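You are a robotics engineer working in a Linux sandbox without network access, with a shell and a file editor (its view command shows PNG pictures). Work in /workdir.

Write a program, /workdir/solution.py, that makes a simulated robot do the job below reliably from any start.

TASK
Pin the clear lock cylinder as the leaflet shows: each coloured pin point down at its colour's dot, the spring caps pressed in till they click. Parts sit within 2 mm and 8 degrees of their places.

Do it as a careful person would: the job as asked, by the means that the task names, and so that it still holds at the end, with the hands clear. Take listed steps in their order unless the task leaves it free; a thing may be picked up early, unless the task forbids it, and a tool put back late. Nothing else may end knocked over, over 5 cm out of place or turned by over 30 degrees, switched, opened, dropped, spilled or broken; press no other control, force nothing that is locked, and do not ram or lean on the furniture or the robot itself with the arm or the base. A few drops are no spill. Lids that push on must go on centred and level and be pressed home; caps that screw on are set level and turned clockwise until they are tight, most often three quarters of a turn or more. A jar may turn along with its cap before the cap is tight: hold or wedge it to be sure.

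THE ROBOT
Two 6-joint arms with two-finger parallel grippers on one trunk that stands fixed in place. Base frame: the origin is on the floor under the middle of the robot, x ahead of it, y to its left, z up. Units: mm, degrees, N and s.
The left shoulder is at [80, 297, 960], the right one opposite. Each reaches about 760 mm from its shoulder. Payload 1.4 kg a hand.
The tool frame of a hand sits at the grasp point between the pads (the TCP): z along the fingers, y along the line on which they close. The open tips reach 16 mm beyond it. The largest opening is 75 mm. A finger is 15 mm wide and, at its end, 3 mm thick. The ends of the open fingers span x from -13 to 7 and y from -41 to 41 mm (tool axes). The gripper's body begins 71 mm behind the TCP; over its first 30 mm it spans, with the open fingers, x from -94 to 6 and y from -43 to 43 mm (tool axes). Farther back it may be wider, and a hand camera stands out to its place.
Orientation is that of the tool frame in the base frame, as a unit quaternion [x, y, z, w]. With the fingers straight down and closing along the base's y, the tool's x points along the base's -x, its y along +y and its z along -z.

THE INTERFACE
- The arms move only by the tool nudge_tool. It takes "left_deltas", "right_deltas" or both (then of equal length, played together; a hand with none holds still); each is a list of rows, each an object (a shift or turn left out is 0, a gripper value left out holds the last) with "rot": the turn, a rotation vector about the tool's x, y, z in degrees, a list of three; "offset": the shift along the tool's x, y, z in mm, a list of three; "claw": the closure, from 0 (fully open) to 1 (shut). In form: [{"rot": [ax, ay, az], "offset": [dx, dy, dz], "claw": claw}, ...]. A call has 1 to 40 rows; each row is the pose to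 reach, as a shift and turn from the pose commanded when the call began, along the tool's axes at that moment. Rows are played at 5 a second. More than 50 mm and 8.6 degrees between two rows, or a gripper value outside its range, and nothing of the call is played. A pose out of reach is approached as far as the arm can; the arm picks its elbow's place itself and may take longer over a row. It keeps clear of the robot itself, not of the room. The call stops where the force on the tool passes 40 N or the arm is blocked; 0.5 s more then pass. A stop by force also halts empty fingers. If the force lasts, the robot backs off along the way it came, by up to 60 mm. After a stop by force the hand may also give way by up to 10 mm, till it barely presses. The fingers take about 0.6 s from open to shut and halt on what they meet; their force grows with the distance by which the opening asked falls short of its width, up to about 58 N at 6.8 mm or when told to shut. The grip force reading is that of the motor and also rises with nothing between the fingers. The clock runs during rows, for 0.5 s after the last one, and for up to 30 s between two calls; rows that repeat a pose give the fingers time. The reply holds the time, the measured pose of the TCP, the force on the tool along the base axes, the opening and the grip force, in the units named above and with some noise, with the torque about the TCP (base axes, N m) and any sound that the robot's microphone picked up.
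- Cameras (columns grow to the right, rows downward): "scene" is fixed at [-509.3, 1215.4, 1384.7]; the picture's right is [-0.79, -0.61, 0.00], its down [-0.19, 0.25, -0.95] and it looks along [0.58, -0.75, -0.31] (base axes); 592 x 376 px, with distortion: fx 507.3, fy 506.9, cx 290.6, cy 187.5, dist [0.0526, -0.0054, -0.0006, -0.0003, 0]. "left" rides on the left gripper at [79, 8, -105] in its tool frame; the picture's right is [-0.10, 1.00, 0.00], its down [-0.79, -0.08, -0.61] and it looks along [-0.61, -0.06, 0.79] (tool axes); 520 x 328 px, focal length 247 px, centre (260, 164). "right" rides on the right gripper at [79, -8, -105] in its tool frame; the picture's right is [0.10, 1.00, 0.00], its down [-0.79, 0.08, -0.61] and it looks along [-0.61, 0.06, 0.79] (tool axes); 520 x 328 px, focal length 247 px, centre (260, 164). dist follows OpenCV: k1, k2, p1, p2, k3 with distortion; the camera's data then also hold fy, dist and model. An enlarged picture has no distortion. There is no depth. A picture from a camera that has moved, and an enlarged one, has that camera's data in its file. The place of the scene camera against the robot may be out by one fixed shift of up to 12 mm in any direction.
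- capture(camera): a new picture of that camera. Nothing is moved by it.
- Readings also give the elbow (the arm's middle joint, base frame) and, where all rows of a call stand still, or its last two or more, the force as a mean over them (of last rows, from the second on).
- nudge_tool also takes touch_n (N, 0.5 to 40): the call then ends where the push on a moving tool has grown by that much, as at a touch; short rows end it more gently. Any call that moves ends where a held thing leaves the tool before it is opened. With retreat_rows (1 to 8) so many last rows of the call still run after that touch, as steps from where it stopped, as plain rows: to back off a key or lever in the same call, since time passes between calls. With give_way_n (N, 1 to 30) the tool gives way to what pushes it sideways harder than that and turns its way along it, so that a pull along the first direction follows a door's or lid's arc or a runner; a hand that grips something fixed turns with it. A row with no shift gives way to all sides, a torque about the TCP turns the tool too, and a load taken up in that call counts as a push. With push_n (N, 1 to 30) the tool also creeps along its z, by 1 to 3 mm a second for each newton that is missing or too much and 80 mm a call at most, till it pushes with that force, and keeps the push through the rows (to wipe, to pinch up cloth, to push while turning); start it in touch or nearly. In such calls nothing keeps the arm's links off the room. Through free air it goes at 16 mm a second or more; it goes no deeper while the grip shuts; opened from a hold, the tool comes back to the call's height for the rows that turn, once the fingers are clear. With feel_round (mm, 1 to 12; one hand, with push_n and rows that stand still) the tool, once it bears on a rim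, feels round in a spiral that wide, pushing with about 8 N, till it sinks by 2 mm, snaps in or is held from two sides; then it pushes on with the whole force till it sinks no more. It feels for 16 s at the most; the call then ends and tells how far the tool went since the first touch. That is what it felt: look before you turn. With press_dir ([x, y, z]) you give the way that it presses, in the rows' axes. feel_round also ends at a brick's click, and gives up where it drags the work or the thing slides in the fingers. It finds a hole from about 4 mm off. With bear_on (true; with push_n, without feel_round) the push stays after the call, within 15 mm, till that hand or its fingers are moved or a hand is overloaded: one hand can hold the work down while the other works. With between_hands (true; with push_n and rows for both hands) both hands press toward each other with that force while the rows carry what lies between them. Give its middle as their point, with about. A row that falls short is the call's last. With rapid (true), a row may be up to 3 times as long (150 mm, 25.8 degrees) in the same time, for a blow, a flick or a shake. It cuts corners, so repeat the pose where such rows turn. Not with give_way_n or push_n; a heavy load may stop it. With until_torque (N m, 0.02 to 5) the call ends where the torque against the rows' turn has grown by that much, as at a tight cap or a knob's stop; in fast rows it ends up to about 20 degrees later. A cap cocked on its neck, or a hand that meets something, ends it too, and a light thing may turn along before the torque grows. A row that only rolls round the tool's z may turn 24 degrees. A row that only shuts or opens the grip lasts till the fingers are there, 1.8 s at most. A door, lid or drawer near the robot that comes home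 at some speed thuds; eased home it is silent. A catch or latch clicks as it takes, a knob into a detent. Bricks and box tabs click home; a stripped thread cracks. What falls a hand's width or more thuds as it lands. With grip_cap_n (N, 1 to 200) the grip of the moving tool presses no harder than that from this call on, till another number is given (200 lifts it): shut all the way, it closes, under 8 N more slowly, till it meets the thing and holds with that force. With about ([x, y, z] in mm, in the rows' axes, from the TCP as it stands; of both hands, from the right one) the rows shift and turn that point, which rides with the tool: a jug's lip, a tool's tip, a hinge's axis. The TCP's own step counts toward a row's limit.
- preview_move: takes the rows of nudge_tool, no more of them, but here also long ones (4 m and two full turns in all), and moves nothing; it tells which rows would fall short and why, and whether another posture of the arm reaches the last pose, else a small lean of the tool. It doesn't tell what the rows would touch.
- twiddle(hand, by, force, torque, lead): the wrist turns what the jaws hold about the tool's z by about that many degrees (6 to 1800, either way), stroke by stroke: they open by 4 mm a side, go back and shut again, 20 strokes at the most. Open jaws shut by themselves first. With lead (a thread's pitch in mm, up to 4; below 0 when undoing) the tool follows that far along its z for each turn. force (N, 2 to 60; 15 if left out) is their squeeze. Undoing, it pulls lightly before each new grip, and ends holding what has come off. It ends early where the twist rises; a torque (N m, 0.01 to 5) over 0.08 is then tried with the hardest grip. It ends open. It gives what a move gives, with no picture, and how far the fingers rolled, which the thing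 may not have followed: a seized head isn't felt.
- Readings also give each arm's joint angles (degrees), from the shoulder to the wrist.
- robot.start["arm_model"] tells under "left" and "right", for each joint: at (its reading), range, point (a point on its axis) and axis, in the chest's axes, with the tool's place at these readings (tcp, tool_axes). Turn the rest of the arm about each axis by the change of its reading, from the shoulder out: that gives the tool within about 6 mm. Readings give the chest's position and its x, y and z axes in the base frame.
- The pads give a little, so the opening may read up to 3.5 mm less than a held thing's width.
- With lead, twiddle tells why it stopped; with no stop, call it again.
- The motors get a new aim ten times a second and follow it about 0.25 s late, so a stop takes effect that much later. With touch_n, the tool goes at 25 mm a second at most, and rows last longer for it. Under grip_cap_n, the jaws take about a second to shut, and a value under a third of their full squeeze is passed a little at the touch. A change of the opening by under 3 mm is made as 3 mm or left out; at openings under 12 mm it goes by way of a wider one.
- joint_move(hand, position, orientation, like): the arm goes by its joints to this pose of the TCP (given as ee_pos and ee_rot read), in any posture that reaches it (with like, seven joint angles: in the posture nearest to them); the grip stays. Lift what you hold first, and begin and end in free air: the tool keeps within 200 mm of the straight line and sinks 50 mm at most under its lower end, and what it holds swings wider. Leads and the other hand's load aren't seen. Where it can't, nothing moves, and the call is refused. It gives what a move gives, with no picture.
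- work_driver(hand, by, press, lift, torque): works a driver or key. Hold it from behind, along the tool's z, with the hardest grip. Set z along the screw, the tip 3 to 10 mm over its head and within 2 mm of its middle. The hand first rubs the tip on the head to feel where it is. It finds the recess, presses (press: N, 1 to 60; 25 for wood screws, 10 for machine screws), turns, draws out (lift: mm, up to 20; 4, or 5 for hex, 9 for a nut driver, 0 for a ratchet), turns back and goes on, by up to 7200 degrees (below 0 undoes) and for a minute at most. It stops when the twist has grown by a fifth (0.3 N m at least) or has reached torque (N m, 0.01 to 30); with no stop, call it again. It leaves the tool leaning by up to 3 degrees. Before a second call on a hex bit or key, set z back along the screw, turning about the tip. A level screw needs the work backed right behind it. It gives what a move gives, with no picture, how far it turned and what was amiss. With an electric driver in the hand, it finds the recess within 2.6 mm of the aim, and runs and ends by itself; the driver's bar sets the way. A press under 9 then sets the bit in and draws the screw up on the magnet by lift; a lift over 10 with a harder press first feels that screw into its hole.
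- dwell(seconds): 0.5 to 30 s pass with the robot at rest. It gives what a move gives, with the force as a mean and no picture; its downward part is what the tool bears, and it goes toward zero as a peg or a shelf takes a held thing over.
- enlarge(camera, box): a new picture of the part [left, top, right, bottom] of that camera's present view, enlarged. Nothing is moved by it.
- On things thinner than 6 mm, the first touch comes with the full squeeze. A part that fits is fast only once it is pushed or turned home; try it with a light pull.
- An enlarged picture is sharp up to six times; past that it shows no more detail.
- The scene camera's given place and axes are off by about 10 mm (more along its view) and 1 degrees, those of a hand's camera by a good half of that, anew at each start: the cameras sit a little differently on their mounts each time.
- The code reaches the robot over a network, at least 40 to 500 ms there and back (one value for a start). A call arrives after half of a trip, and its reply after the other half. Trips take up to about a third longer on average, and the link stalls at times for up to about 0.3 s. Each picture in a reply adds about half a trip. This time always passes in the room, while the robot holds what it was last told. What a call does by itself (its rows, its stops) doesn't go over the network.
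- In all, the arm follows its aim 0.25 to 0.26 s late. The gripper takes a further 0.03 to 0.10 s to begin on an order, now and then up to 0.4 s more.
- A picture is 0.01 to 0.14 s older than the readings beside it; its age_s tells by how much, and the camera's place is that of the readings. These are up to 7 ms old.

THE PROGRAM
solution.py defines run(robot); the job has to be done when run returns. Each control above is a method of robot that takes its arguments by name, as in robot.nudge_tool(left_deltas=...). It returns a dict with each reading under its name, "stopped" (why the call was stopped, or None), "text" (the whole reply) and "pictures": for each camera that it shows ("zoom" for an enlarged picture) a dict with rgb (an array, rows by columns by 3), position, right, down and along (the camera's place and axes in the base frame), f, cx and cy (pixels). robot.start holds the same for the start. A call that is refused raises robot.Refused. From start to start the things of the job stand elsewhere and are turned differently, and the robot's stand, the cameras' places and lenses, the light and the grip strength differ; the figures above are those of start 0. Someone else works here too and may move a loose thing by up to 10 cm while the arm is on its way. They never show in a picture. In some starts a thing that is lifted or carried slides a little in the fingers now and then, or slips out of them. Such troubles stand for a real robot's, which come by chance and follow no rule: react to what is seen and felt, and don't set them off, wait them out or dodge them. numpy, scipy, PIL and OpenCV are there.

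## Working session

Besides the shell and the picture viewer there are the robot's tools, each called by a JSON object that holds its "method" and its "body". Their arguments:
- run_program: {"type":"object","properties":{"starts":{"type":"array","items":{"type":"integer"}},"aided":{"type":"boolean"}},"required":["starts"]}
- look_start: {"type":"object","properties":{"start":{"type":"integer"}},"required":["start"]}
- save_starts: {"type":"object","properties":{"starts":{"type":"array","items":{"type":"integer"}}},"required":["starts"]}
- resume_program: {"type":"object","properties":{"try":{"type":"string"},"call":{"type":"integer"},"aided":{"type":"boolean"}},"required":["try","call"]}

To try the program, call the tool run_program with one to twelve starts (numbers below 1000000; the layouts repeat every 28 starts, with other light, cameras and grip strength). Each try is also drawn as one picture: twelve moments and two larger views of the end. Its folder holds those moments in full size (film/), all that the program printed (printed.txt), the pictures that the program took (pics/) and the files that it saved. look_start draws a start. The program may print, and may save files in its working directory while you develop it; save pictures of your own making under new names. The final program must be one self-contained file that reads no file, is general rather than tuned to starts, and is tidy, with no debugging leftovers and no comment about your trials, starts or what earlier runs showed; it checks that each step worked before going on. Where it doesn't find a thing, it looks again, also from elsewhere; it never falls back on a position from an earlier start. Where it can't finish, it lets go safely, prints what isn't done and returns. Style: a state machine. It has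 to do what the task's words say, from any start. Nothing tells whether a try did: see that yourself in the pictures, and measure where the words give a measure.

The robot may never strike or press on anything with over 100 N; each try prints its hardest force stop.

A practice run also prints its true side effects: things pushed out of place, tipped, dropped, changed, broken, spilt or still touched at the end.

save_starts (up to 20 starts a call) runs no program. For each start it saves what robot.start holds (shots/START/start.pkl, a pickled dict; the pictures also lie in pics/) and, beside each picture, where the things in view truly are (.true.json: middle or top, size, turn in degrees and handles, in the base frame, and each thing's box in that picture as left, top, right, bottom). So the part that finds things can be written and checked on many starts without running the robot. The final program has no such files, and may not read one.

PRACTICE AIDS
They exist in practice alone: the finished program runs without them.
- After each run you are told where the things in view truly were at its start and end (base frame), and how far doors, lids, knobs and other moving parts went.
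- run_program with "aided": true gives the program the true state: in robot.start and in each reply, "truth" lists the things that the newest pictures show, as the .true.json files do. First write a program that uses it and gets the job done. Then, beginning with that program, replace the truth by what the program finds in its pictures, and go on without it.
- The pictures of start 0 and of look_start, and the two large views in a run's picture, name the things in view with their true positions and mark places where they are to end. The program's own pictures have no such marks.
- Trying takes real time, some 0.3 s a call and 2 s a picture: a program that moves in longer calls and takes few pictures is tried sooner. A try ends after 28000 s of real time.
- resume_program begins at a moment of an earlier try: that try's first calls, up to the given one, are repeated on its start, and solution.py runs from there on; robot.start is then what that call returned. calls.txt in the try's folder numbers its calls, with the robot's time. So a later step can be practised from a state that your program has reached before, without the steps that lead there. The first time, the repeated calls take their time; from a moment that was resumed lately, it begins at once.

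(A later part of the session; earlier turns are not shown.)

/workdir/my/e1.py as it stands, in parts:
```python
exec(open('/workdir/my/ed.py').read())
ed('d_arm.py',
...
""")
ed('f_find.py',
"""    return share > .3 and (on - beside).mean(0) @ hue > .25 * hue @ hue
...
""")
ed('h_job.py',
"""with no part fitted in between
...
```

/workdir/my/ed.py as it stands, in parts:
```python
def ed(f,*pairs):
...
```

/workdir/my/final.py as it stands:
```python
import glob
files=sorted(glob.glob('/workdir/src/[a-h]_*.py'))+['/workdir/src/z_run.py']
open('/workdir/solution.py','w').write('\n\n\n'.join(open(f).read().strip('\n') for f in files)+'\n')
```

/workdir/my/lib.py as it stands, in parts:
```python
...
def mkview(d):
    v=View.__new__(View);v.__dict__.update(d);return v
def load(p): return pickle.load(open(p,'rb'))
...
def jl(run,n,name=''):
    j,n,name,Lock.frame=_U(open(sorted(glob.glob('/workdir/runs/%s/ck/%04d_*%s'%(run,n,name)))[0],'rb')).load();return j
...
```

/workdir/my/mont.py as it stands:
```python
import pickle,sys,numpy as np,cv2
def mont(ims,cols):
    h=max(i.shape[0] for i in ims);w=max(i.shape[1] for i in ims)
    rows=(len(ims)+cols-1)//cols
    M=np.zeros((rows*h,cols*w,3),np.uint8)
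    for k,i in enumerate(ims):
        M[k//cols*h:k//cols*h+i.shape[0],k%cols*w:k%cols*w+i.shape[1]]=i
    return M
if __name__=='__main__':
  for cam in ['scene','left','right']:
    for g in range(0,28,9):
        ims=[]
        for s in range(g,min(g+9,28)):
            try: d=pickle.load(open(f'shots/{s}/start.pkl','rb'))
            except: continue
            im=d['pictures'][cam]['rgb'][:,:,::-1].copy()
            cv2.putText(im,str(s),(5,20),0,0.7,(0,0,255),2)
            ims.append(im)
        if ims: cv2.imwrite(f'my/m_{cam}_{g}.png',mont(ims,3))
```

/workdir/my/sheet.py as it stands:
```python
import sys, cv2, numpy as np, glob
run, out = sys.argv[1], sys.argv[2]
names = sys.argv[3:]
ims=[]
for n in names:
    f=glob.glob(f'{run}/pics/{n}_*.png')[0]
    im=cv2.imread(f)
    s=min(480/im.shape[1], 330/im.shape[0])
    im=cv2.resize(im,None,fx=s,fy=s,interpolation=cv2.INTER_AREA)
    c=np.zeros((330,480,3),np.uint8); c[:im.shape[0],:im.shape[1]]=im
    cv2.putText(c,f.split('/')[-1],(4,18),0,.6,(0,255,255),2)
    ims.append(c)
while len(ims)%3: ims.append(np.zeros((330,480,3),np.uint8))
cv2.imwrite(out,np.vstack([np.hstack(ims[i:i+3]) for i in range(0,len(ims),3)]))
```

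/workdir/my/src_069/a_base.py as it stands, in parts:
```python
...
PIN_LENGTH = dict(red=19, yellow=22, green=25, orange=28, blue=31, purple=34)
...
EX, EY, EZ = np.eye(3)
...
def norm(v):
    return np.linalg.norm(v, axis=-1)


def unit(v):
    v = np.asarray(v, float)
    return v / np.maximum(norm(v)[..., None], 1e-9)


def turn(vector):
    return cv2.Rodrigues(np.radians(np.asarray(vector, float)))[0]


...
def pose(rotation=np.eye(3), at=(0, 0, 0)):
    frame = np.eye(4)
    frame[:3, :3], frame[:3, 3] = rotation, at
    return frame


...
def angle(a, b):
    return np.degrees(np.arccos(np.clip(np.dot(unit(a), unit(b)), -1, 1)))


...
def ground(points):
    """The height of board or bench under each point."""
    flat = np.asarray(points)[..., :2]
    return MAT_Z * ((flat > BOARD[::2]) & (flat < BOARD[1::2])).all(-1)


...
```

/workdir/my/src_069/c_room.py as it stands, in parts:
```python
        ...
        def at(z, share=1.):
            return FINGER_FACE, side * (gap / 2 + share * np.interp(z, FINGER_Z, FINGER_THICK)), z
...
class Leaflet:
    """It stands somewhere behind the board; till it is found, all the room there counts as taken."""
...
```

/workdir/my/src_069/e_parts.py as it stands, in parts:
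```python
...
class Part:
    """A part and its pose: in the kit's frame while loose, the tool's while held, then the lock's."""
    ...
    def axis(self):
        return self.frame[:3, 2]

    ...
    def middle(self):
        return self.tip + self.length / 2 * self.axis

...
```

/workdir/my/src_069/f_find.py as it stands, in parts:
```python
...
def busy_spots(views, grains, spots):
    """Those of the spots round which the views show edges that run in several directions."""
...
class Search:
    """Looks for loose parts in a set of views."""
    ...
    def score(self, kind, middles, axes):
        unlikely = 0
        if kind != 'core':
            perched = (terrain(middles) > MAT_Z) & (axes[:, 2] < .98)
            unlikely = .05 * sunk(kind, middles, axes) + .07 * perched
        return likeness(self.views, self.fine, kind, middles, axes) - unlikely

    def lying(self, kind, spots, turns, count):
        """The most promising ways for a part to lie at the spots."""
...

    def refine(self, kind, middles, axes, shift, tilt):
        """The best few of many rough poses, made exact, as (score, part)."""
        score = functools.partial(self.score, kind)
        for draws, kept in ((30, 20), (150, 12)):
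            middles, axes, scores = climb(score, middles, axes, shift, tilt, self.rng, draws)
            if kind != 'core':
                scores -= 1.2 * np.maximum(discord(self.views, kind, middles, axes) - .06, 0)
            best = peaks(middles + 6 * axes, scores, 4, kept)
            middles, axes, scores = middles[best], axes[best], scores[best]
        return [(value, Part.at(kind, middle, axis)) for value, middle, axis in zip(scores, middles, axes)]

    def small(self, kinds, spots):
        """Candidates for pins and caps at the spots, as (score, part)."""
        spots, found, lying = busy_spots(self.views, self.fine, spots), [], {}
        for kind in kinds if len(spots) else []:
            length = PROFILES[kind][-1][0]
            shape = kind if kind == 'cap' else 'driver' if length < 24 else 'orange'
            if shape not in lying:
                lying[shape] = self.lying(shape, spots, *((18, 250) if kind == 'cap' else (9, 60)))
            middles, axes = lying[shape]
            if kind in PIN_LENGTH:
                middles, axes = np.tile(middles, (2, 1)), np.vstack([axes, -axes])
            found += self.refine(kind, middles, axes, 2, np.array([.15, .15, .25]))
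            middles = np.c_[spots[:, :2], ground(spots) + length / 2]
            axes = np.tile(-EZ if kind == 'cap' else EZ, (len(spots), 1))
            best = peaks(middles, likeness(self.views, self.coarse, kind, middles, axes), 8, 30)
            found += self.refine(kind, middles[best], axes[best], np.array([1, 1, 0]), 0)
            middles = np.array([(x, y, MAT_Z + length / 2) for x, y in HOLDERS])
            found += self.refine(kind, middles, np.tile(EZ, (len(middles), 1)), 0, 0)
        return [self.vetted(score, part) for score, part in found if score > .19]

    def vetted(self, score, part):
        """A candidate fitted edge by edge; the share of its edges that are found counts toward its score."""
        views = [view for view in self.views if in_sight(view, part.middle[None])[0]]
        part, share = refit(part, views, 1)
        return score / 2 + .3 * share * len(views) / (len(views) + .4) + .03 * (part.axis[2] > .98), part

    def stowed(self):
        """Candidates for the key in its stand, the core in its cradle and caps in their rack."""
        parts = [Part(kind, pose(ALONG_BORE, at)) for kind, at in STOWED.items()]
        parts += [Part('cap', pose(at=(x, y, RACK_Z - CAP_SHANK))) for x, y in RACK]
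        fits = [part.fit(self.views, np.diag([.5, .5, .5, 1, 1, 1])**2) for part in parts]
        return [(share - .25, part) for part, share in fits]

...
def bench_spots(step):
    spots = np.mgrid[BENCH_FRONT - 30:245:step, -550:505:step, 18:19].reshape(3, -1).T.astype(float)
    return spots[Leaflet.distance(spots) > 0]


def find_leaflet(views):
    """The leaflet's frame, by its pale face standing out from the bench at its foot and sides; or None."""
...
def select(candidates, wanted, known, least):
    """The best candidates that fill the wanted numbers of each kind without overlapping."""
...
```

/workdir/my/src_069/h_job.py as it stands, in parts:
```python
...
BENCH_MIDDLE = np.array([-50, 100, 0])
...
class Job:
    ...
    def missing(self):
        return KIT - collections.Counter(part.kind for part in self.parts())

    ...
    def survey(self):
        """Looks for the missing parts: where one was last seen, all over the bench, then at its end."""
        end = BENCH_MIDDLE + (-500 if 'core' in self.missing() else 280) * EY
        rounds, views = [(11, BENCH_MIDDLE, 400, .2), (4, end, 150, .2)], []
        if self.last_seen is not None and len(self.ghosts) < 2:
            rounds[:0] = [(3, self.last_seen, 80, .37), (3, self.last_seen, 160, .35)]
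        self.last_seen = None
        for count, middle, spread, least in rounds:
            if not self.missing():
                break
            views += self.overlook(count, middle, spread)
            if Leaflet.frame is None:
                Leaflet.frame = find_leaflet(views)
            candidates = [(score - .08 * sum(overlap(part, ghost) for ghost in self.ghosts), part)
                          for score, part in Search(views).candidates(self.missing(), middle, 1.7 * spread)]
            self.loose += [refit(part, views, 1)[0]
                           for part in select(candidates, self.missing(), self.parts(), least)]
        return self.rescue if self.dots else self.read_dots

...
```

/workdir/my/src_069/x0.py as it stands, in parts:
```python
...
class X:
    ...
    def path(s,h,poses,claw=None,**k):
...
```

```bash
cd /workdir; export OMP_NUM_THREADS=1 OPENBLAS_NUM_THREADS=1
cat > my/re48b.py <<'E'
exec(open('/workdir/my/lib.py').read())
cv2.setNumThreads(1)
j=jl('070_start3048',103);Leaflet.frame=pose(turn(4*EZ),(190,-56,0))
V=[mkview(d) for d in load('/workdir/my/v48.pkl')[0]]
T=[p for p in j.loose if p.kind=='cap' and p.axis[2]<.9]
S=Search(V);spots=bench_spots(3);spots=busy_spots(S.views,S.fine,spots);print(len(spots))
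def rank(m,a): return [next((k for k in range(len(m)) if norm(m[k]-p.middle)<7 and angle(a[k],p.axis)<30),-1) for p in T]
for seed in range(14):
    S.rng=np.random.default_rng(seed);t=time.time()
    m,a=S.lying('cap',spots,18,250);r0=rank(m,a);t1=time.time()
    f=S.refine('cap',m,a,2,np.array([.15,.15,.25]));r1=rank([p.middle for s,p in f],[p.axis for s,p in f])
    f2=[S.vetted(*x) for x in f if x[0]>.19]
    print(seed,r0,r1,[round(f[k][0],2) for k in r1 if k>=0],[round(max([s for s,q in f2 if norm(q.middle-p.middle)<2],default=0),2) for p in T],'%.1f %.1f'%(t1-t,time.time()-t1),flush=True)
E
timeout 500 python3 my/re48b.py
```

```text
39194
0 [0, 1, 2, 10] [0, 1, 2, 3] [np.float64(0.45), np.float64(0.42), np.float64(0.42), np.float64(0.33)] [np.float64(0.43), np.float64(0.43), np.float64(0.42), np.float64(0.39)] 9.6 8.9
1 [0, 1, 2, 13] [0, 2, 1, 3] [np.float64(0.45), np.float64(0.42), np.float64(0.42), np.float64(0.33)] [np.float64(0.43), np.float64(0.43), np.float64(0.42), np.float64(0.39)] 9.2 9.8
2 [2, 0, 1, 8] [0, 1, 2, 3] [np.float64(0.45), np.float64(0.42), np.float64(0.42), np.float64(0.33)] [np.float64(0.44), np.float64(0.43), np.float64(0.41), np.float64(0.39)] 9.5 8.6
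3 [0, 2, 1, 142] [0, 1, 2, 3] [np.float64(0.45), np.float64(0.42), np.float64(0.42), np.float64(0.33)] [np.float64(0.43), np.float64(0.43), np.float64(0.41), np.float64(0.39)] 9.3 8.8
4 [0, 1, 2, 12] [0, 1, 2, 3] [np.float64(0.45), np.float64(0.42), np.float64(0.42), np.float64(0.33)] [np.float64(0.43), np.float64(0.43), np.float64(0.41), np.float64(0.39)] 9.4 8.4
5 [2, 1, 0, 12] [0, 1, 2, 3] [np.float64(0.45), np.float64(0.42), np.float64(0.42), np.float64(0.33)] [np.float64(0.43), np.float64(0.43), np.float64(0.41), np.float64(0.39)] 9.0 8.9
6 [0, 2, 1, 16] [0, 1, 2, 3] [np.float64(0.45), np.float64(0.42), np.float64(0.42), np.float64(0.33)] [np.float64(0.43), np.float64(0.43), np.float64(0.41), np.float64(0.39)] 9.0 9.1
7 [1, 2, 0, 10] [0, 1, 2, 3] [np.float64(0.45), np.float64(0.42), np.float64(0.42), np.float64(0.33)] [np.float64(0.43), np.float64(0.43), np.float64(0.41), np.float64(0.39)] 9.2 8.5
8 [2, 0, 1, 72] [0, 1, 2, 3] [np.float64(0.45), np.float64(0.42), np.float64(0.42), np.float64(0.33)] [np.float64(0.44), np.float64(0.43), np.float64(0.41), np.float64(0.39)] 9.0 8.5
9 [0, 2, 1, 58] [0, 1, 2, 3] [np.float64(0.45), np.float64(0.42), np.float64(0.42), np.float64(0.33)] [np.float64(0.43), np.float64(0.43), np.float64(0.41), np.float64(0.39)] 9.1 8.8
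10 [1, 2, 0, 53] [0, 1, 2, 3] [np.float64(0.45), np.float64(0.42), np.float64(0.42), np.float64(0.33)] [np.float64(0.43), np.float64(0.43), np.float64(0.41), np.float64(0.39)] 8.6 8.0
11 [1, 0, 2, 192] [0, 1, 2, 3] [np.float64(0.45), np.float64(0.42), np.float64(0.42), np.float64(0.33)] [np.float64(0.43), np.float64(0.43), np.float64(0.41), np.float64(0.39)] 8.0 8.3
12 [1, 0, 2, 20] [0, 1, 2, 3] [np.float64(0.45), np.float64(0.42), np.float64(0.42), np.float64(0.33)] [np.float64(0.43), np.float64(0.43), np.float64(0.41), np.float64(0.39)] 8.2 8.0
13 [2, 0, 1, 35] [0, 1, 2, 3] [np.float64(0.45), np.float64(0.42), np.float64(0.42), np.float64(0.33)] [np.float64(0.43), np.float64(0.43), np.float64(0.41), np.float64(0.39)] 8.2 8.1
```

```bash
cd /workdir; awk '$2>1225 && $2<1440 {printf "%s:%s:%s ", $1,$2,substr($4,1,3)}' runs/069_start3056/calls.txt; echo; python3 - <<'E'
import glob,os,json
C=[l.split() for l in open('/workdir/runs/069_start3056/calls.txt')]
P=sorted(glob.glob('/workdir/runs/069_start3056/pics/*.png'),key=lambda f:int(os.path.basename(f).split('_')[0]))[3:]
S=[c for c in C if c[3] in('capture','enlarge')];print(len(S),len(P))
for c,p in zip(S,P):
    if 1225<float(c[1])<1440: print(c[0],c[1],os.path.basename(p)[:-4],[round(x) for x in json.load(open(p[:-3]+'json'))['position']],end=' | ')
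E
awk '/^#559 PLAN/{p=1} /^#576 PLAN/{p=0} p' runs/070_start3056/out.txt | cut -c1-170; grep -n "def play" -A48 src/d_arm.py
```

```text
596:1227.7:nud 597:1229.2:nud 598:1231.3:nud 599:1234.8:nud 600:1236.4:nud 601:1237.6:nud 602:1240.1:nud 603:1241.3:nud 604:1243.7:nud 605:1244.0:cap 606:1244.5:enl 607:1246.5:nud 608:1248.5:nud 609:1250.9:nud 610:1252.5:nud 611:1254.2:nud 612:1256.1:nud 613:1257.9:nud 614:1269.4:nud 615:1269.7:cap 616:1270.1:enl 617:1272.2:nud 618:1274.5:nud 619:1275.9:nud 620:1277.5:nud 621:1278.8:nud 622:1281.0:nud 623:1282.0:joi 624:1283.0:joi 625:1284.9:nud 626:1294.4:nud 627:1296.2:nud 628:1296.5:enl 629:1296.9:enl 630:1297.3:enl 631:1297.7:enl 632:1300.5:nud 633:1300.8:enl 634:1301.3:enl 635:1301.7:enl 636:1302.1:enl 637:1309.4:nud 638:1309.7:enl 639:1310.1:enl 640:1310.6:enl 641:1311.0:enl 642:1324.2:nud 643:1324.5:enl 644:1324.9:enl 645:1325.4:enl 646:1325.9:enl 647:1332.5:nud 648:1332.8:enl 649:1333.2:enl 650:1333.6:enl 651:1334.1:enl 652:1339.5:nud 653:1339.8:enl 654:1340.3:enl 655:1340.8:enl 656:1341.2:enl 657:1363.5:nud 658:1372.3:nud 659:1372.6:enl 660:1373.0:enl 661:1373.5:enl 662:1374.0:enl 663:1376.8:nud 664:1377.1:enl 665:1377.5:enl 666:1378.0:enl 667:1378.4:enl 668:1381.9:nud 669:1382.2:enl 670:1382.7:enl 671:1383.0:enl 672:1383.5:enl 673:1390.8:nud 674:1396.8:nud 675:1397.2:enl 676:1397.7:enl 677:1398.1:enl 678:1398.6:enl 679:1401.8:nud 680:1402.1:enl 681:1402.5:enl 682:1403.0:enl 683:1403.4:enl 684:1412.2:nud 685:1412.6:enl 686:1413.0:enl 687:1413.4:enl 688:1413.8:enl 689:1417.1:nud 690:1417.4:enl 691:1417.8:enl 692:1418.3:enl 693:1418.7:enl 694:1424.5:nud 695:1424.8:enl 696:1425.2:enl 697:1425.7:enl 698:1426.1:enl 699:1429.3:nud 700:1429.6:enl 701:1430.1:enl 702:1430.5:enl 703:1431.0:enl 704:1434.2:nud 705:1434.5:enl 706:1435.0:enl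 707:1435.4:enl 708:1435.8:enl 709:1438.7:nud 710:1439.0:enl 711:1439.4:enl 712:1439.9:enl 
1058 1058
605 1244.0 661_right [390, -93, 990] | 606 1244.5 662_zoom [390, -93, 990] | 615 1269.7 671_right [256, -123, 882] | 616 1270.1 672_zoom [256, -123, 882] | 628 1296.5 684_zoom [295, -247, 1053] | 629 1296.9 685_zoom [295, -247, 1053] | 630 1297.3 686_zoom [295, -247, 1053] | 631 1297.7 687_zoom [295, -247, 1053] | 633 1300.8 689_zoom [394, -186, 1051] | 634 1301.3 690_zoom [394, -186, 1051] | 635 1301.7 691_zoom [394, -186, 1051] | 636 1302.1 692_zoom [394, -186, 1051] | 638 1309.7 695_zoom [301, -156, 1026] | 639 1310.1 696_zoom [301, -156, 1026] | 640 1310.6 697_zoom [301, -156, 1026] | 641 1311.0 698_zoom [301, -156, 1026] | 643 1324.5 700_zoom [286, -246, 1040] | 644 1324.9 701_zoom [286, -246, 1040] | 645 1325.4 702_zoom [286, -246, 1040] | 646 1325.9 703_zoom [286, -246, 1040] | 648 1332.8 705_zoom [434, -239, 1047] | 649 1333.2 706_zoom [434, -239, 1047] | 650 1333.6 707_zoom [434, -239, 1047] | 651 1334.1 708_zoom [434, -239, 1047] | 653 1339.8 710_zoom [333, -116, 1037] | 654 1340.3 711_zoom [333, -116, 1037] | 655 1340.8 712_zoom [333, -116, 1037] | 656 1341.2 713_zoom [333, -116, 1037] | 659 1372.6 716_zoom [547, 158, 1053] | 660 1373.0 717_zoom [547, 158, 1053] | 661 1373.5 718_zoom [547, 158, 1053] | 662 1374.0 719_zoom [547, 158, 1053] | 664 1377.1 721_zoom [370, 235, 1053] | 665 1377.5 722_zoom [370, 235, 1053] | 666 1378.0 723_zoom [370, 235, 1053] | 667 1378.4 724_zoom [370, 235, 1053] | 669 1382.2 727_zoom [561, 314, 1045] | 670 1382.7 728_zoom [561, 314, 1045] | 671 1383.0 729_zoom [561, 314, 1045] | 672 1383.5 730_zoom [561, 314, 1045] | 675 1397.2 733_zoom [479, -410, 1049] | 676 1397.7 734_zoom [479, -410, 1049] | 677 1398.1 735_zoom [479, -410, 1049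] | 678 1398.6 736_zoom [479, -410, 1049] | 680 1402.1 738_zoom [458, -258, 1055] | 681 1402.5 739_zoom [458, -257, 1055] | 682 1403.0 740_zoom [458, -257, 1055] | 683 1403.4 741_zoom [458, -257, 1055] | 685 1412.6 743_zoom [378, -376, 1040] | 686 1413.0 744_zoom [378, -376, 1040] | 687 1413.4 745_zoom [378, -376, 1040] | 688 1413.8 746_zoom [378, -376, 1040] | 690 1417.4 748_zoom [534, -179, 1047] | 691 1417.8 749_zoom [534, -179, 1047] | 692 1418.3 750_zoom [534, -179, 1047] | 693 1418.7 751_zoom [534, -179, 1047] | 695 1424.8 753_zoom [286, -185, 1039] | 696 1425.2 754_zoom [286, -186, 1039] | 697 1425.7 755_zoom [286, -186, 1039] | 698 1426.1 756_zoom [286, -186, 1039] | 700 1429.6 758_zoom [311, 6, 1040] | 701 1430.1 759_zoom [311, 6, 1040] | 702 1430.5 760_zoom [311, 6, 1040] | 703 1431.0 761_zoom [311, 6, 1040] | 705 1434.5 763_zoom [424, 81, 1043] | 706 1435.0 764_zoom [424, 81, 1043] | 707 1435.4 765_zoom [424, 81, 1043] | 708 1435.8 766_zoom [424, 81, 1043] | 710 1439.0 768_zoom [320, 125, 1048] | 711 1439.4 769_zoom [320, 125, 1048] | 712 1439.9 770_zoom [320, 125, 1048] | #559 PLAN cap(-151.9,-47.9,18.1 h-72 t84) right mat None cost 11.61 6 1.74 w 10.2 20.2 z [ 1.  0. -0.] [ 16.  15. 148.  -4.  -5.  83.]
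#559 == approach t=1125
#562   loc right OK 0.89 [ 0.7 -0.5  0.1] lock [-0.3  0.3 -0. ]
#562   fit 0.76 (0.76 1) cap(-151.7,-47.9,18.0 h-72 t84) d [ 0.2 -0.  -0. ] [-0.5  0.  -0. ]
#562   discord [0.01]
#562 == grasp t=1137
#563     glide pad [-162.3  -47.5   42.3] miss [ 1.   2.1  0.4  0.3 -0.3  0.4] F [-0.5, -0.4, 0.4] gap 19.8
#564     trim pad [-162.7  -44.5   42.7] miss [ 1.3 -0.9  0.   0.2 -0.1  0.1] F [1.0, -0.5, 0.2] gap 19.8
#565     glide pad [-156.   -41.8   19.7] miss [ 2.3 -0.9  0.4  0.1 -0.4 -0.2] F [-1.8, 0.2, 0.8] gap 19.8
#566     trim pad [-153.4  -42.8   20.2] miss [-0.2  0.1 -0.1  0.3  0.2  0.2] F [-0.8, -1.0, 0.4] gap 19.8
#567     glide pad [-155.2  -42.9   18. ] miss [ 1.6  0.2  0.4 -0.1 -0.4 -0.2] F [0.4, 1.1, 0.6] gap 19.8
#568     grip pad [-154.7  -43.2   18.2] F [-0.6, 0.8, 3.2] gap 9.9
#569     glide tip [-159.   -30.7   44.7] [ 16.5 -54.5] F [-0.5, -0.4, -1.4] gap 9.9
#569 == carry t=1151
#571   loc right OK 0.95 [-0.5 -0.2 -0. ] lock [-0.2  0.3  0. ]
#572   fit 0.76 (0.72 37) cap(-4.8,0.0,11.8 h179 t88) d [ 1.   0.  -1.3] [-0.2  2.3 -0. ]
#572 == lay_down t=1156
#573     glide tip [ -98.3 -183.2   18.1] [56.9  3.5] F [-1.1, 0.1, 0.6] gap 9.6
#573     trim tip [ -98.3 -183.2   18.1] [56.9  3.5] F [-1.1, 0.1, 0.6] gap 9.6
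#574     glide tip [ -99.7 -183.    16.4] [57.   3.3] F [-0.5, 1.0, 3.6] gap 9.6
#575     grip pad [ -85.  -182.6   17.8] F [0.0, 0.2, 0.7] gap 19.8
#576     glide pad [ -88.  -182.2   47.4] miss [ 1.1 -0.1  0.7 -0.  -0.2 -0.1] F [0.1, -0.4, -2.0] gap 19.8
#576 == choose t=1169
243:    def play(self, aims, gap=None, **options):
244-        """Sends joint aims as rows, the fingers going to gap at the end; tells whether all were played."""
245-        aims = [row for a, b in zip([self.aim, *aims], aims)
246-                for row in np.linspace(a, b, 2 + int(stride(forward(a), forward(b)) / 45))[1:]]
247-        for first in range(0, len(aims), 40):
248-            batch, back = aims[first:first + 40], inv(forward(self.aim))
249-            steps = [back @ forward(aim) for aim in batch]
250-            rows = [dict(rot=turn_of(s).tolist(), offset=s[:3, 3].tolist()) for s in steps]
251-            if gap is not None and first + 40 >= len(aims):
252-                for row in rows[-3:]:
253-                    row['claw'] = float(np.clip(1 - gap / FULL_GAP, 0, 1))
254-            reply = self.robot.nudge_tool(**{self.name + '_deltas': rows}, **options)
255-            self.aim = batch[-1]
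256-            self.note(reply)
257-            self.other.note(reply)
258-            cut_short = reply['stopped'] or 'short by' in reply['text']
259-            for arm in (self.other, self):
260-                # A stop takes the aims of both arms away.
261-                if cut_short or not arm.knows_aim:
262-                    arm.anchor()
263-            if self.held and self.gap < 2:
264-                self.lost, self.held = self.load(), None
265-                raise Trouble(f'the {self.lost.kind} slipped out of the fingers')
266-            if cut_short:
267-                return False
268-        return True
269-
270-    def follow(self, path, gap=None, push=np.zeros(6)):
271-        """Takes the joints along a path, aiming past it by what friction holds them back."""
272-        aims, at = [], self.q
273-        lead = np.clip(self.lag / self.friction, -.5, .5)
274-        path = np.array(path)
275-        moving = np.abs(path - at).max(0) > .03
276-        for k, q in enumerate(path):
277-            ahead = path[min(k + 1, len(path) - 1)] - at
278-            lead = np.where(moving & (np.abs(ahead) > .01), np.sign(ahead), lead)
279-            aims.append(q - self.droop(q) + lead * self.friction + push)
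280-            at = q
281-        return self.play(aims, gap)
282-
283-    def travel(self, *stations, gap=None, pace=30):
284-        """Goes by the joints through other joint readings, easing in and out."""
285-        corners = np.vstack([np.linspace(a, b, 7)[:-1] for a, b in zip([self.q, *stations], stations)]
286-                            + [stations[-1]])
287-        poses = [forward(q) for q in corners]
288-        gone = np.cumsum([0, *map(stride, poses, poses[1:])])
289-        marks = gone[-1] * eased(gone[-1] / pace)
290-        return self.follow(np.array([np.interp(marks, gone, joint) for joint in corners.T]).T, gap)
291-
```

```bash
cd /workdir; python3 my/sheet.py runs/069_start3056 my/a.png 671 672 684 685 686 687 695 696 697; awk '/^#559 PLAN/{p=1} p' runs/070_start3056/out.txt | head -0; sed -n 560,571p runs/070_start3056/calls.txt; python3 my/sheet.py runs/069_start3048 my/b.png 131 132 133 134 154 155
```

```text
560 1137.2 s nudge_tool
561 1137.5 s capture
562 1137.9 s enlarge
563 1140.0 s nudge_tool
564 1141.4 s nudge_tool
565 1143.8 s nudge_tool
566 1145.2 s nudge_tool
567 1146.9 s nudge_tool
568 1148.1 s nudge_tool
569 1150.7 s nudge_tool
570 1156.1 s nudge_tool
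571 1156.4 s capture
```

View /workdir/my/a.png

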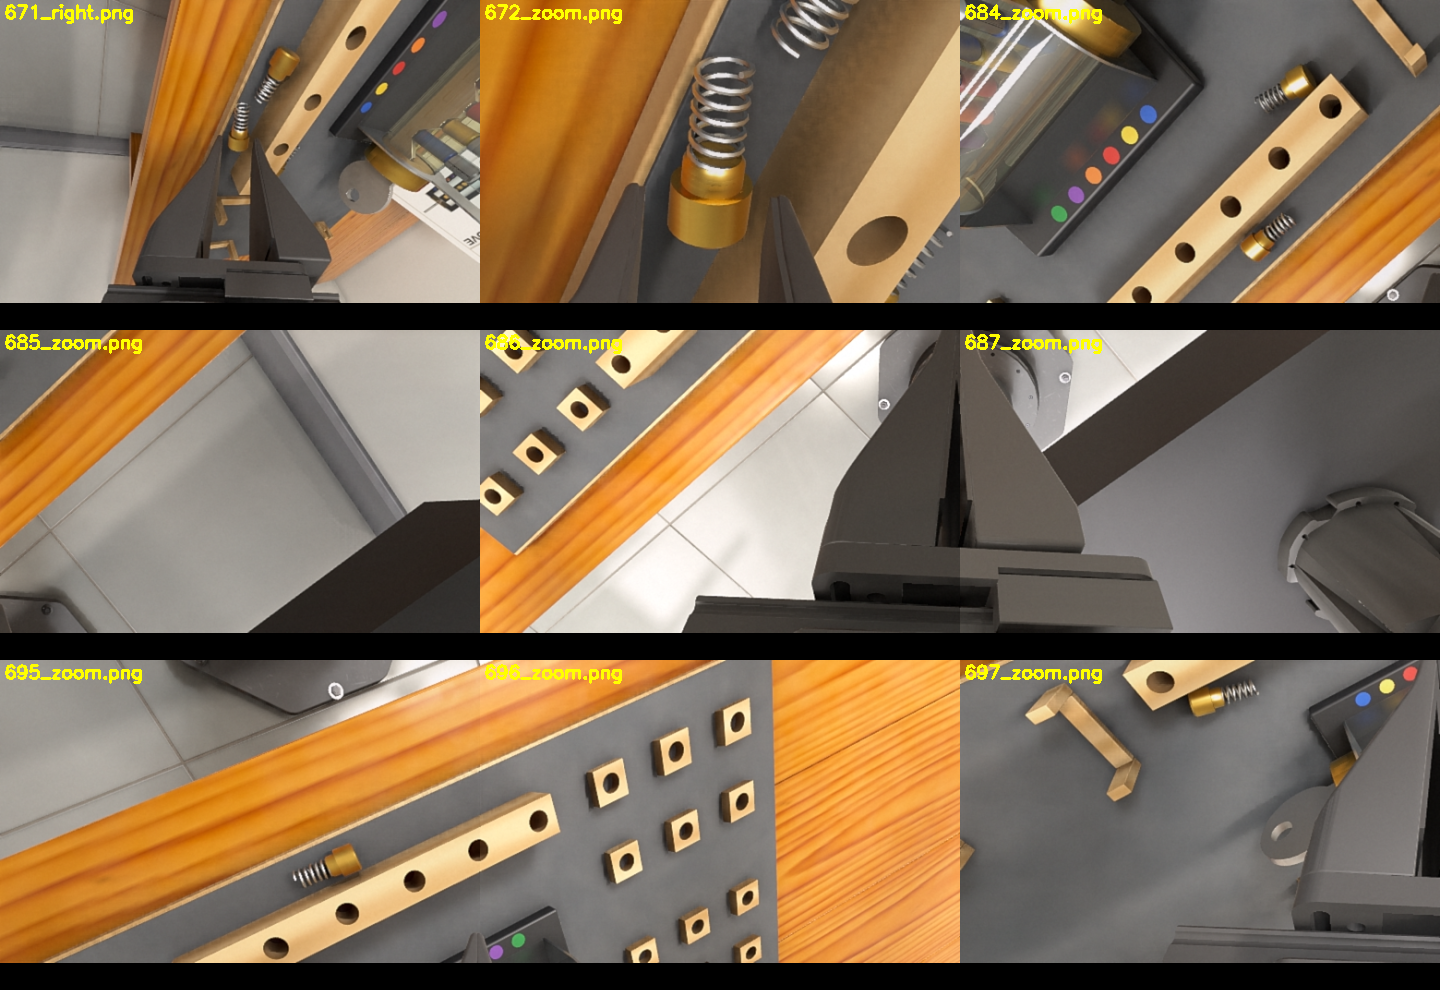

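```bash
cd /workdir; python3 - <<'E'
import glob,re,collections
N=collections.Counter();S=collections.defaultdict(list)
for f in sorted(glob.glob('/workdir/runs/0[3-7]*/out.txt')):
    if int(f.split('/')[3][:3])<36 or 53<=int(f.split('/')[3][:3])<=64: continue
    plan=None;st=None
    for l in open(f):
        m=re.search(r'PLAN (\w+)\(.* t(\d+)\).* w ([\d.]+)',l)
        if m: plan=('cap' if m.group(1)=='cap' else 'pin',m.group(3),'lying' if 20<int(m.group(2))<160 else 'up')
        elif 'PLAN' in l: plan=('big','','')
        m=re.search(r'== (\w+)',l)
        if m:
            st=m.group(1)
            if st=='grasp' and plan: N[plan]+=1
        if plan and re.search('slipped|slid in|missed',l): S[plan].append((f.split('/')[3],st,l.split()[2:4]))
for k in sorted(N): print(k,N[k],[(a,b,' '.join(c)) for a,b,c in S[k]])
E
grep -l "cap slipped" runs/0[4-7]*/printed.txt runs/0[4-7]*/out.txt | cut -d/ -f2 | sort -u | tr '\n' ' '; echo; grep -c "" /dev/null; grep -h "slipped" runs/052*/printed.txt runs/065*/printed.txt runs/069*/printed.txt | sort | uniq -c
```

```text
('big', '', '') 135 [('037_start110', 'grasp', 'key slipped'), ('037_start122', 'grasp', 'core slipped')]
('cap', '10.2', 'lying') 21 [('044_start1039', 'carry', 'cap slipped')]
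('cap', '16', 'lying') 142 [('037_start107', 'carry', 'cap slipped'), ('037_start115', 'grasp', 'cap slipped'), ('037_start115', 'carry', 'cap slipped'), ('049_start2025', 'grasp', 'cap slipped')]
('cap', '16', 'up') 193 [('036_start53', 'grasp', 'cap slipped'), ('036_start84', 'grasp', 'cap slipped'), ('038_start117', 'grasp', 'fingers missed'), ('041_start159', 'grasp', 'cap slipped'), ('044_start1020', 'grasp', 'fingers missed'), ('070_start3056', 'grasp', 'fingers missed')]
('cap', '37', 'lying') 10 []
('pin', '12', 'lying') 43 [('037_start107', 'grasp', 'fingers missed'), ('037_start113', 'grasp', 'fingers missed'), ('045_start1029', 'grasp', 'driver slipped')]
('pin', '12', 'up') 621 [('037_start107', 'grasp', 'driver slipped'), ('037_start122', 'carry', 'driver slipped'), ('045_start1029', 'carry', 'driver slipped')]
('pin', '16', 'lying') 3 [('037_start113', 'grasp', 'fingers missed')]
('pin', '16', 'up') 4 [('038_start131', 'grasp', 'fingers missed')]
('pin', '20', 'lying') 3 []
041_start159 042_start1013 042_start1018 044_start1039 047_start2017 047_start2033 049_start2025 052_start3027 065_start3041 069_start3056 
0
      3 Setback: the cap slipped out of the fingers
      1 Setback: the key slipped out of the fingers
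```

```bash
cd /workdir; export OMP_NUM_THREADS=1 OPENBLAS_NUM_THREADS=1; python3 - <<'E'
exec(open('my/ed.py').read())
ed('f_find.py',"""            middles, axes = lying[shape]
            if kind in PIN_LENGTH:
""","""            middles, axes = lying[shape]
            if kind == 'cap':
                middles, axes = map(np.vstack, zip(lying[shape], self.leaning(spots)))
            if kind in PIN_LENGTH:
""","""    def refine(self, kind""","""    def leaning(self, spots):
        \"\"\"More ways for a cap to lie across the board's edge, where it can have any slope.\"\"\"
        steps = np.ptp([ground(spots + 18 * way) for way in (EX, -EX, EY, -EY)], axis=0)
        return self.lying('cap', spots[steps >= steps.max()], 90, 120)

    def refine(self, kind""")
ed('h_job.py',"[(11, BENCH_MIDDLE, 400, .2), (4, end, 150, .2)], []","[(11, BENCH_MIDDLE, 400, np.inf, .2), (4, end, 150, np.inf, .2)], []",
"[(3, self.last_seen, 80, .37), (3, self.last_seen, 160, .35)]","[(3, self.last_seen, 80, 140, .37), (3, self.last_seen, 160, 270, .35)]",
"for count, middle, spread, least in rounds","for count, middle, spread, reach, least in rounds","self.missing(), middle, 1.7 * spread)","self.missing(), middle, reach)")
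E
cat > my/re48c.py <<'E'
exec(open('/workdir/my/lib.py').read())
cv2.setNumThreads(1)
j=jl('070_start3048',103);Leaflet.frame=pose(turn(4*EZ),(190,-56,0))
V=[mkview(d) for d in load('/workdir/my/v48.pkl')[0]]
T=[p for p in j.loose if p.kind=='cap' and .3<p.axis[2]<.9]
S=Search(V);spots=bench_spots(3);spots=busy_spots(S.views,S.fine,spots)
def rank(m,a): return [next((k for k in range(len(m)) if norm(m[k]-p.middle)<7 and angle(a[k],p.axis)<30),-1) for p in T]
for seed in range(14):
    S.rng=np.random.default_rng(seed);t=time.time()
    print(rank(*S.leaning(spots)),'%.1f'%(time.time()-t),end=' ',flush=True)
print()
for spots in(bench_spots(3)[:1],np.array([(0,0,18.),(3,0,18)])): print([x.shape for x in S.leaning(spots)])
E
timeout 500 python3 my/re48c.py; ls sur/*.pkl | tr '\n' ' '
```

```text
[2] 8.3 [2] 8.7 [2] 7.9 [1] 7.3 [2] 7.3 [1] 7.3 [2] 7.9 [1] 8.5 [1] 8.2 [2] 7.7 [13] 8.7 [2] 7.8 [2] 7.9 [2] 7.8 
[(5, 3), (5, 3)]
[(5, 3), (5, 3)]
sur/c0.pkl sur/c1.pkl sur/c10.pkl sur/c11.pkl sur/c12.pkl sur/c13.pkl sur/c14.pkl sur/c15.pkl sur/c16.pkl sur/c17.pkl sur/c18.pkl sur/c19.pkl sur/c2.pkl sur/c20.pkl sur/c21.pkl sur/c22.pkl sur/c23.pkl sur/c24.pkl sur/c25.pkl sur/c26.pkl sur/c27.pkl sur/c3.pkl sur/c4.pkl sur/c5.pkl sur/c6.pkl sur/c7.pkl sur/c8.pkl sur/c9.pkl sur/f0.pkl sur/f1.pkl sur/f10.pkl sur/f11.pkl sur/f12.pkl sur/f13.pkl sur/f14.pkl sur/f15.pkl sur/f16.pkl sur/f17.pkl sur/f18.pkl sur/f19.pkl sur/f2.pkl sur/f20.pkl sur/f21.pkl sur/f22.pkl sur/f23.pkl sur/f24.pkl sur/f25.pkl sur/f26.pkl sur/f27.pkl sur/f3.pkl sur/f4.pkl sur/f5.pkl sur/f6.pkl sur/f7.pkl sur/f8.pkl sur/f9.pkl sur/k0.pkl sur/k1.pkl sur/k10.pkl sur/k11.pkl sur/k12.pkl sur/k13.pkl sur/k14.pkl sur/k15.pkl sur/k16.pkl sur/k17.pkl sur/k18.pkl sur/k19.pkl sur/k2.pkl sur/k20.pkl sur/k21.pkl sur/k22.pkl sur/k23.pkl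 sur/k24.pkl sur/k25.pkl sur/k26.pkl sur/k27.pkl sur/k3.pkl sur/k4.pkl sur/k5.pkl sur/k6.pkl sur/k7.pkl sur/k8.pkl sur/k9.pkl sur/w0.pkl sur/w1.pkl sur/w10.pkl sur/w11.pkl sur/w12.pkl sur/w13.pkl sur/w14.pkl sur/w15.pkl sur/w16.pkl sur/w17.pkl sur/w18.pkl sur/w19.pkl sur/w2.pkl sur/w20.pkl sur/w21.pkl sur/w22.pkl sur/w23.pkl sur/w24.pkl sur/w25.pkl sur/w26.pkl sur/w27.pkl sur/w3.pkl sur/w4.pkl sur/w5.pkl sur/w6.pkl sur/w7.pkl sur/w8.pkl sur/w9.pkl 
```

```bash
cd /workdir; export OMP_NUM_THREADS=1 OPENBLAS_NUM_THREADS=1; sed -i 's/steps >= steps.max()/steps == steps.max()/' src/f_find.py
cat > my/re48d.py <<'E'
exec(open('/workdir/my/lib.py').read())
cv2.setNumThreads(1)
for k in (1,5,9,10,11,15,19,21,22,4,0,8):
    V=[mkview(x) for x in load('/workdir/sur/c%d.pkl'%k)];P=[Part(kind,f) for s,kind,f in load('/workdir/sur/w%d.pkl'%k)]
    if k==11: P=[p for p in P if norm(p.middle-(-171,62,12))>5]+[Part.at('cap',(-163,58,15),unit([-.75,.5,-.41]))]
    Leaflet.frame=find_leaflet(V);S=Search(V);t=time.time()
    c=[x for x in S.stowed()+S.small(['cap'],bench_spots(3)) if x[1].kind=='cap']
    chosen=select(c,dict(cap=8),[p for p in P if p.kind!='cap'],.2);score={id(p):s for s,p in c}
    print(k,'%.0fs'%(time.time()-t),' '.join('%.2f%s'%(score[id(p)],'' if min(norm(p.middle-q.middle)+angle(p.axis,q.axis)/4 for q in P if q.kind=='cap')<4 else '(?%d,%d t%d)'%(*p.middle[:2],angle(p.axis,EZ))) for p in chosen),flush=True)
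E
timeout 560 python3 my/re48d.py
```

```text
1 34s 0.54 0.54 0.51 0.42 0.42 0.41
5 33s 0.53 0.48 0.46 0.42 0.40 0.40
9 27s 0.54 0.52 0.45 0.43 0.40 0.39
10 31s 0.60 0.58 0.48 0.45 0.44 0.44
11 28s 0.59 0.57 0.56 0.51 0.44 0.40
15 28s 0.51 0.49 0.46 0.42 0.37 0.29 0.21(?120,-303 t126)
19 33s 0.58 0.49 0.49 0.45 0.42 0.40
21 36s 0.55 0.54 0.53 0.49 0.46 0.35
22 39s 0.58 0.56 0.40 0.39 0.39 0.39
4 36s 0.60 0.59 0.45 0.41 0.40 0.40 0.21(?113,358 t69)
0 31s 0.60 0.59 0.59 0.58 0.54 0.44(?-92,-125 t94) 0.22(?2,340 t126)
8 31s 0.60 0.58 0.58 0.56 0.56 0.46 0.20(?129,-301 t118)
```

```bash
cd /workdir; python3 my/final.py; python3 -m py_compile solution.py; cp solution.py my/final_071.py; rm -rf my/src_071; cp -r src my/src_071; diff my/final_069.py solution.py; awk 'length>120' solution.py | wc -l; tail -5 solution.py
```

```text
1529a1530,1534
>     def leaning(self, spots):
>         """More ways for a cap to lie across the board's edge, where it can have any slope."""
>         steps = np.ptp([ground(spots + 18 * way) for way in (EX, -EX, EY, -EY)], axis=0)
>         return self.lying('cap', spots[steps == steps.max()], 90, 120)
> 
1549a1555,1556
>             if kind == 'cap':
>                 middles, axes = map(np.vstack, zip(lying[shape], self.leaning(spots)))
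2341c2348
<         rounds, views = [(11, BENCH_MIDDLE, 400, .2), (4, end, 150, .2)], []
---
>         rounds, views = [(11, BENCH_MIDDLE, 400, np.inf, .2), (4, end, 150, np.inf, .2)], []
2343c2350
<             rounds[:0] = [(3, self.last_seen, 80, .37), (3, self.last_seen, 160, .35)]
---
>             rounds[:0] = [(3, self.last_seen, 80, 140, .37), (3, self.last_seen, 160, 270, .35)]
2345c2352
<         for count, middle, spread, least in rounds:
---
>         for count, middle, spread, reach, least in rounds:
2352c2359
<                           for score, part in Search(views).candidates(self.missing(), middle, 1.7 * spread)]
---
>                           for score, part in Search(views).candidates(self.missing(), middle, reach)]
0


def run(robot):
    job = Job(robot)
    job.run(job.wake)
```

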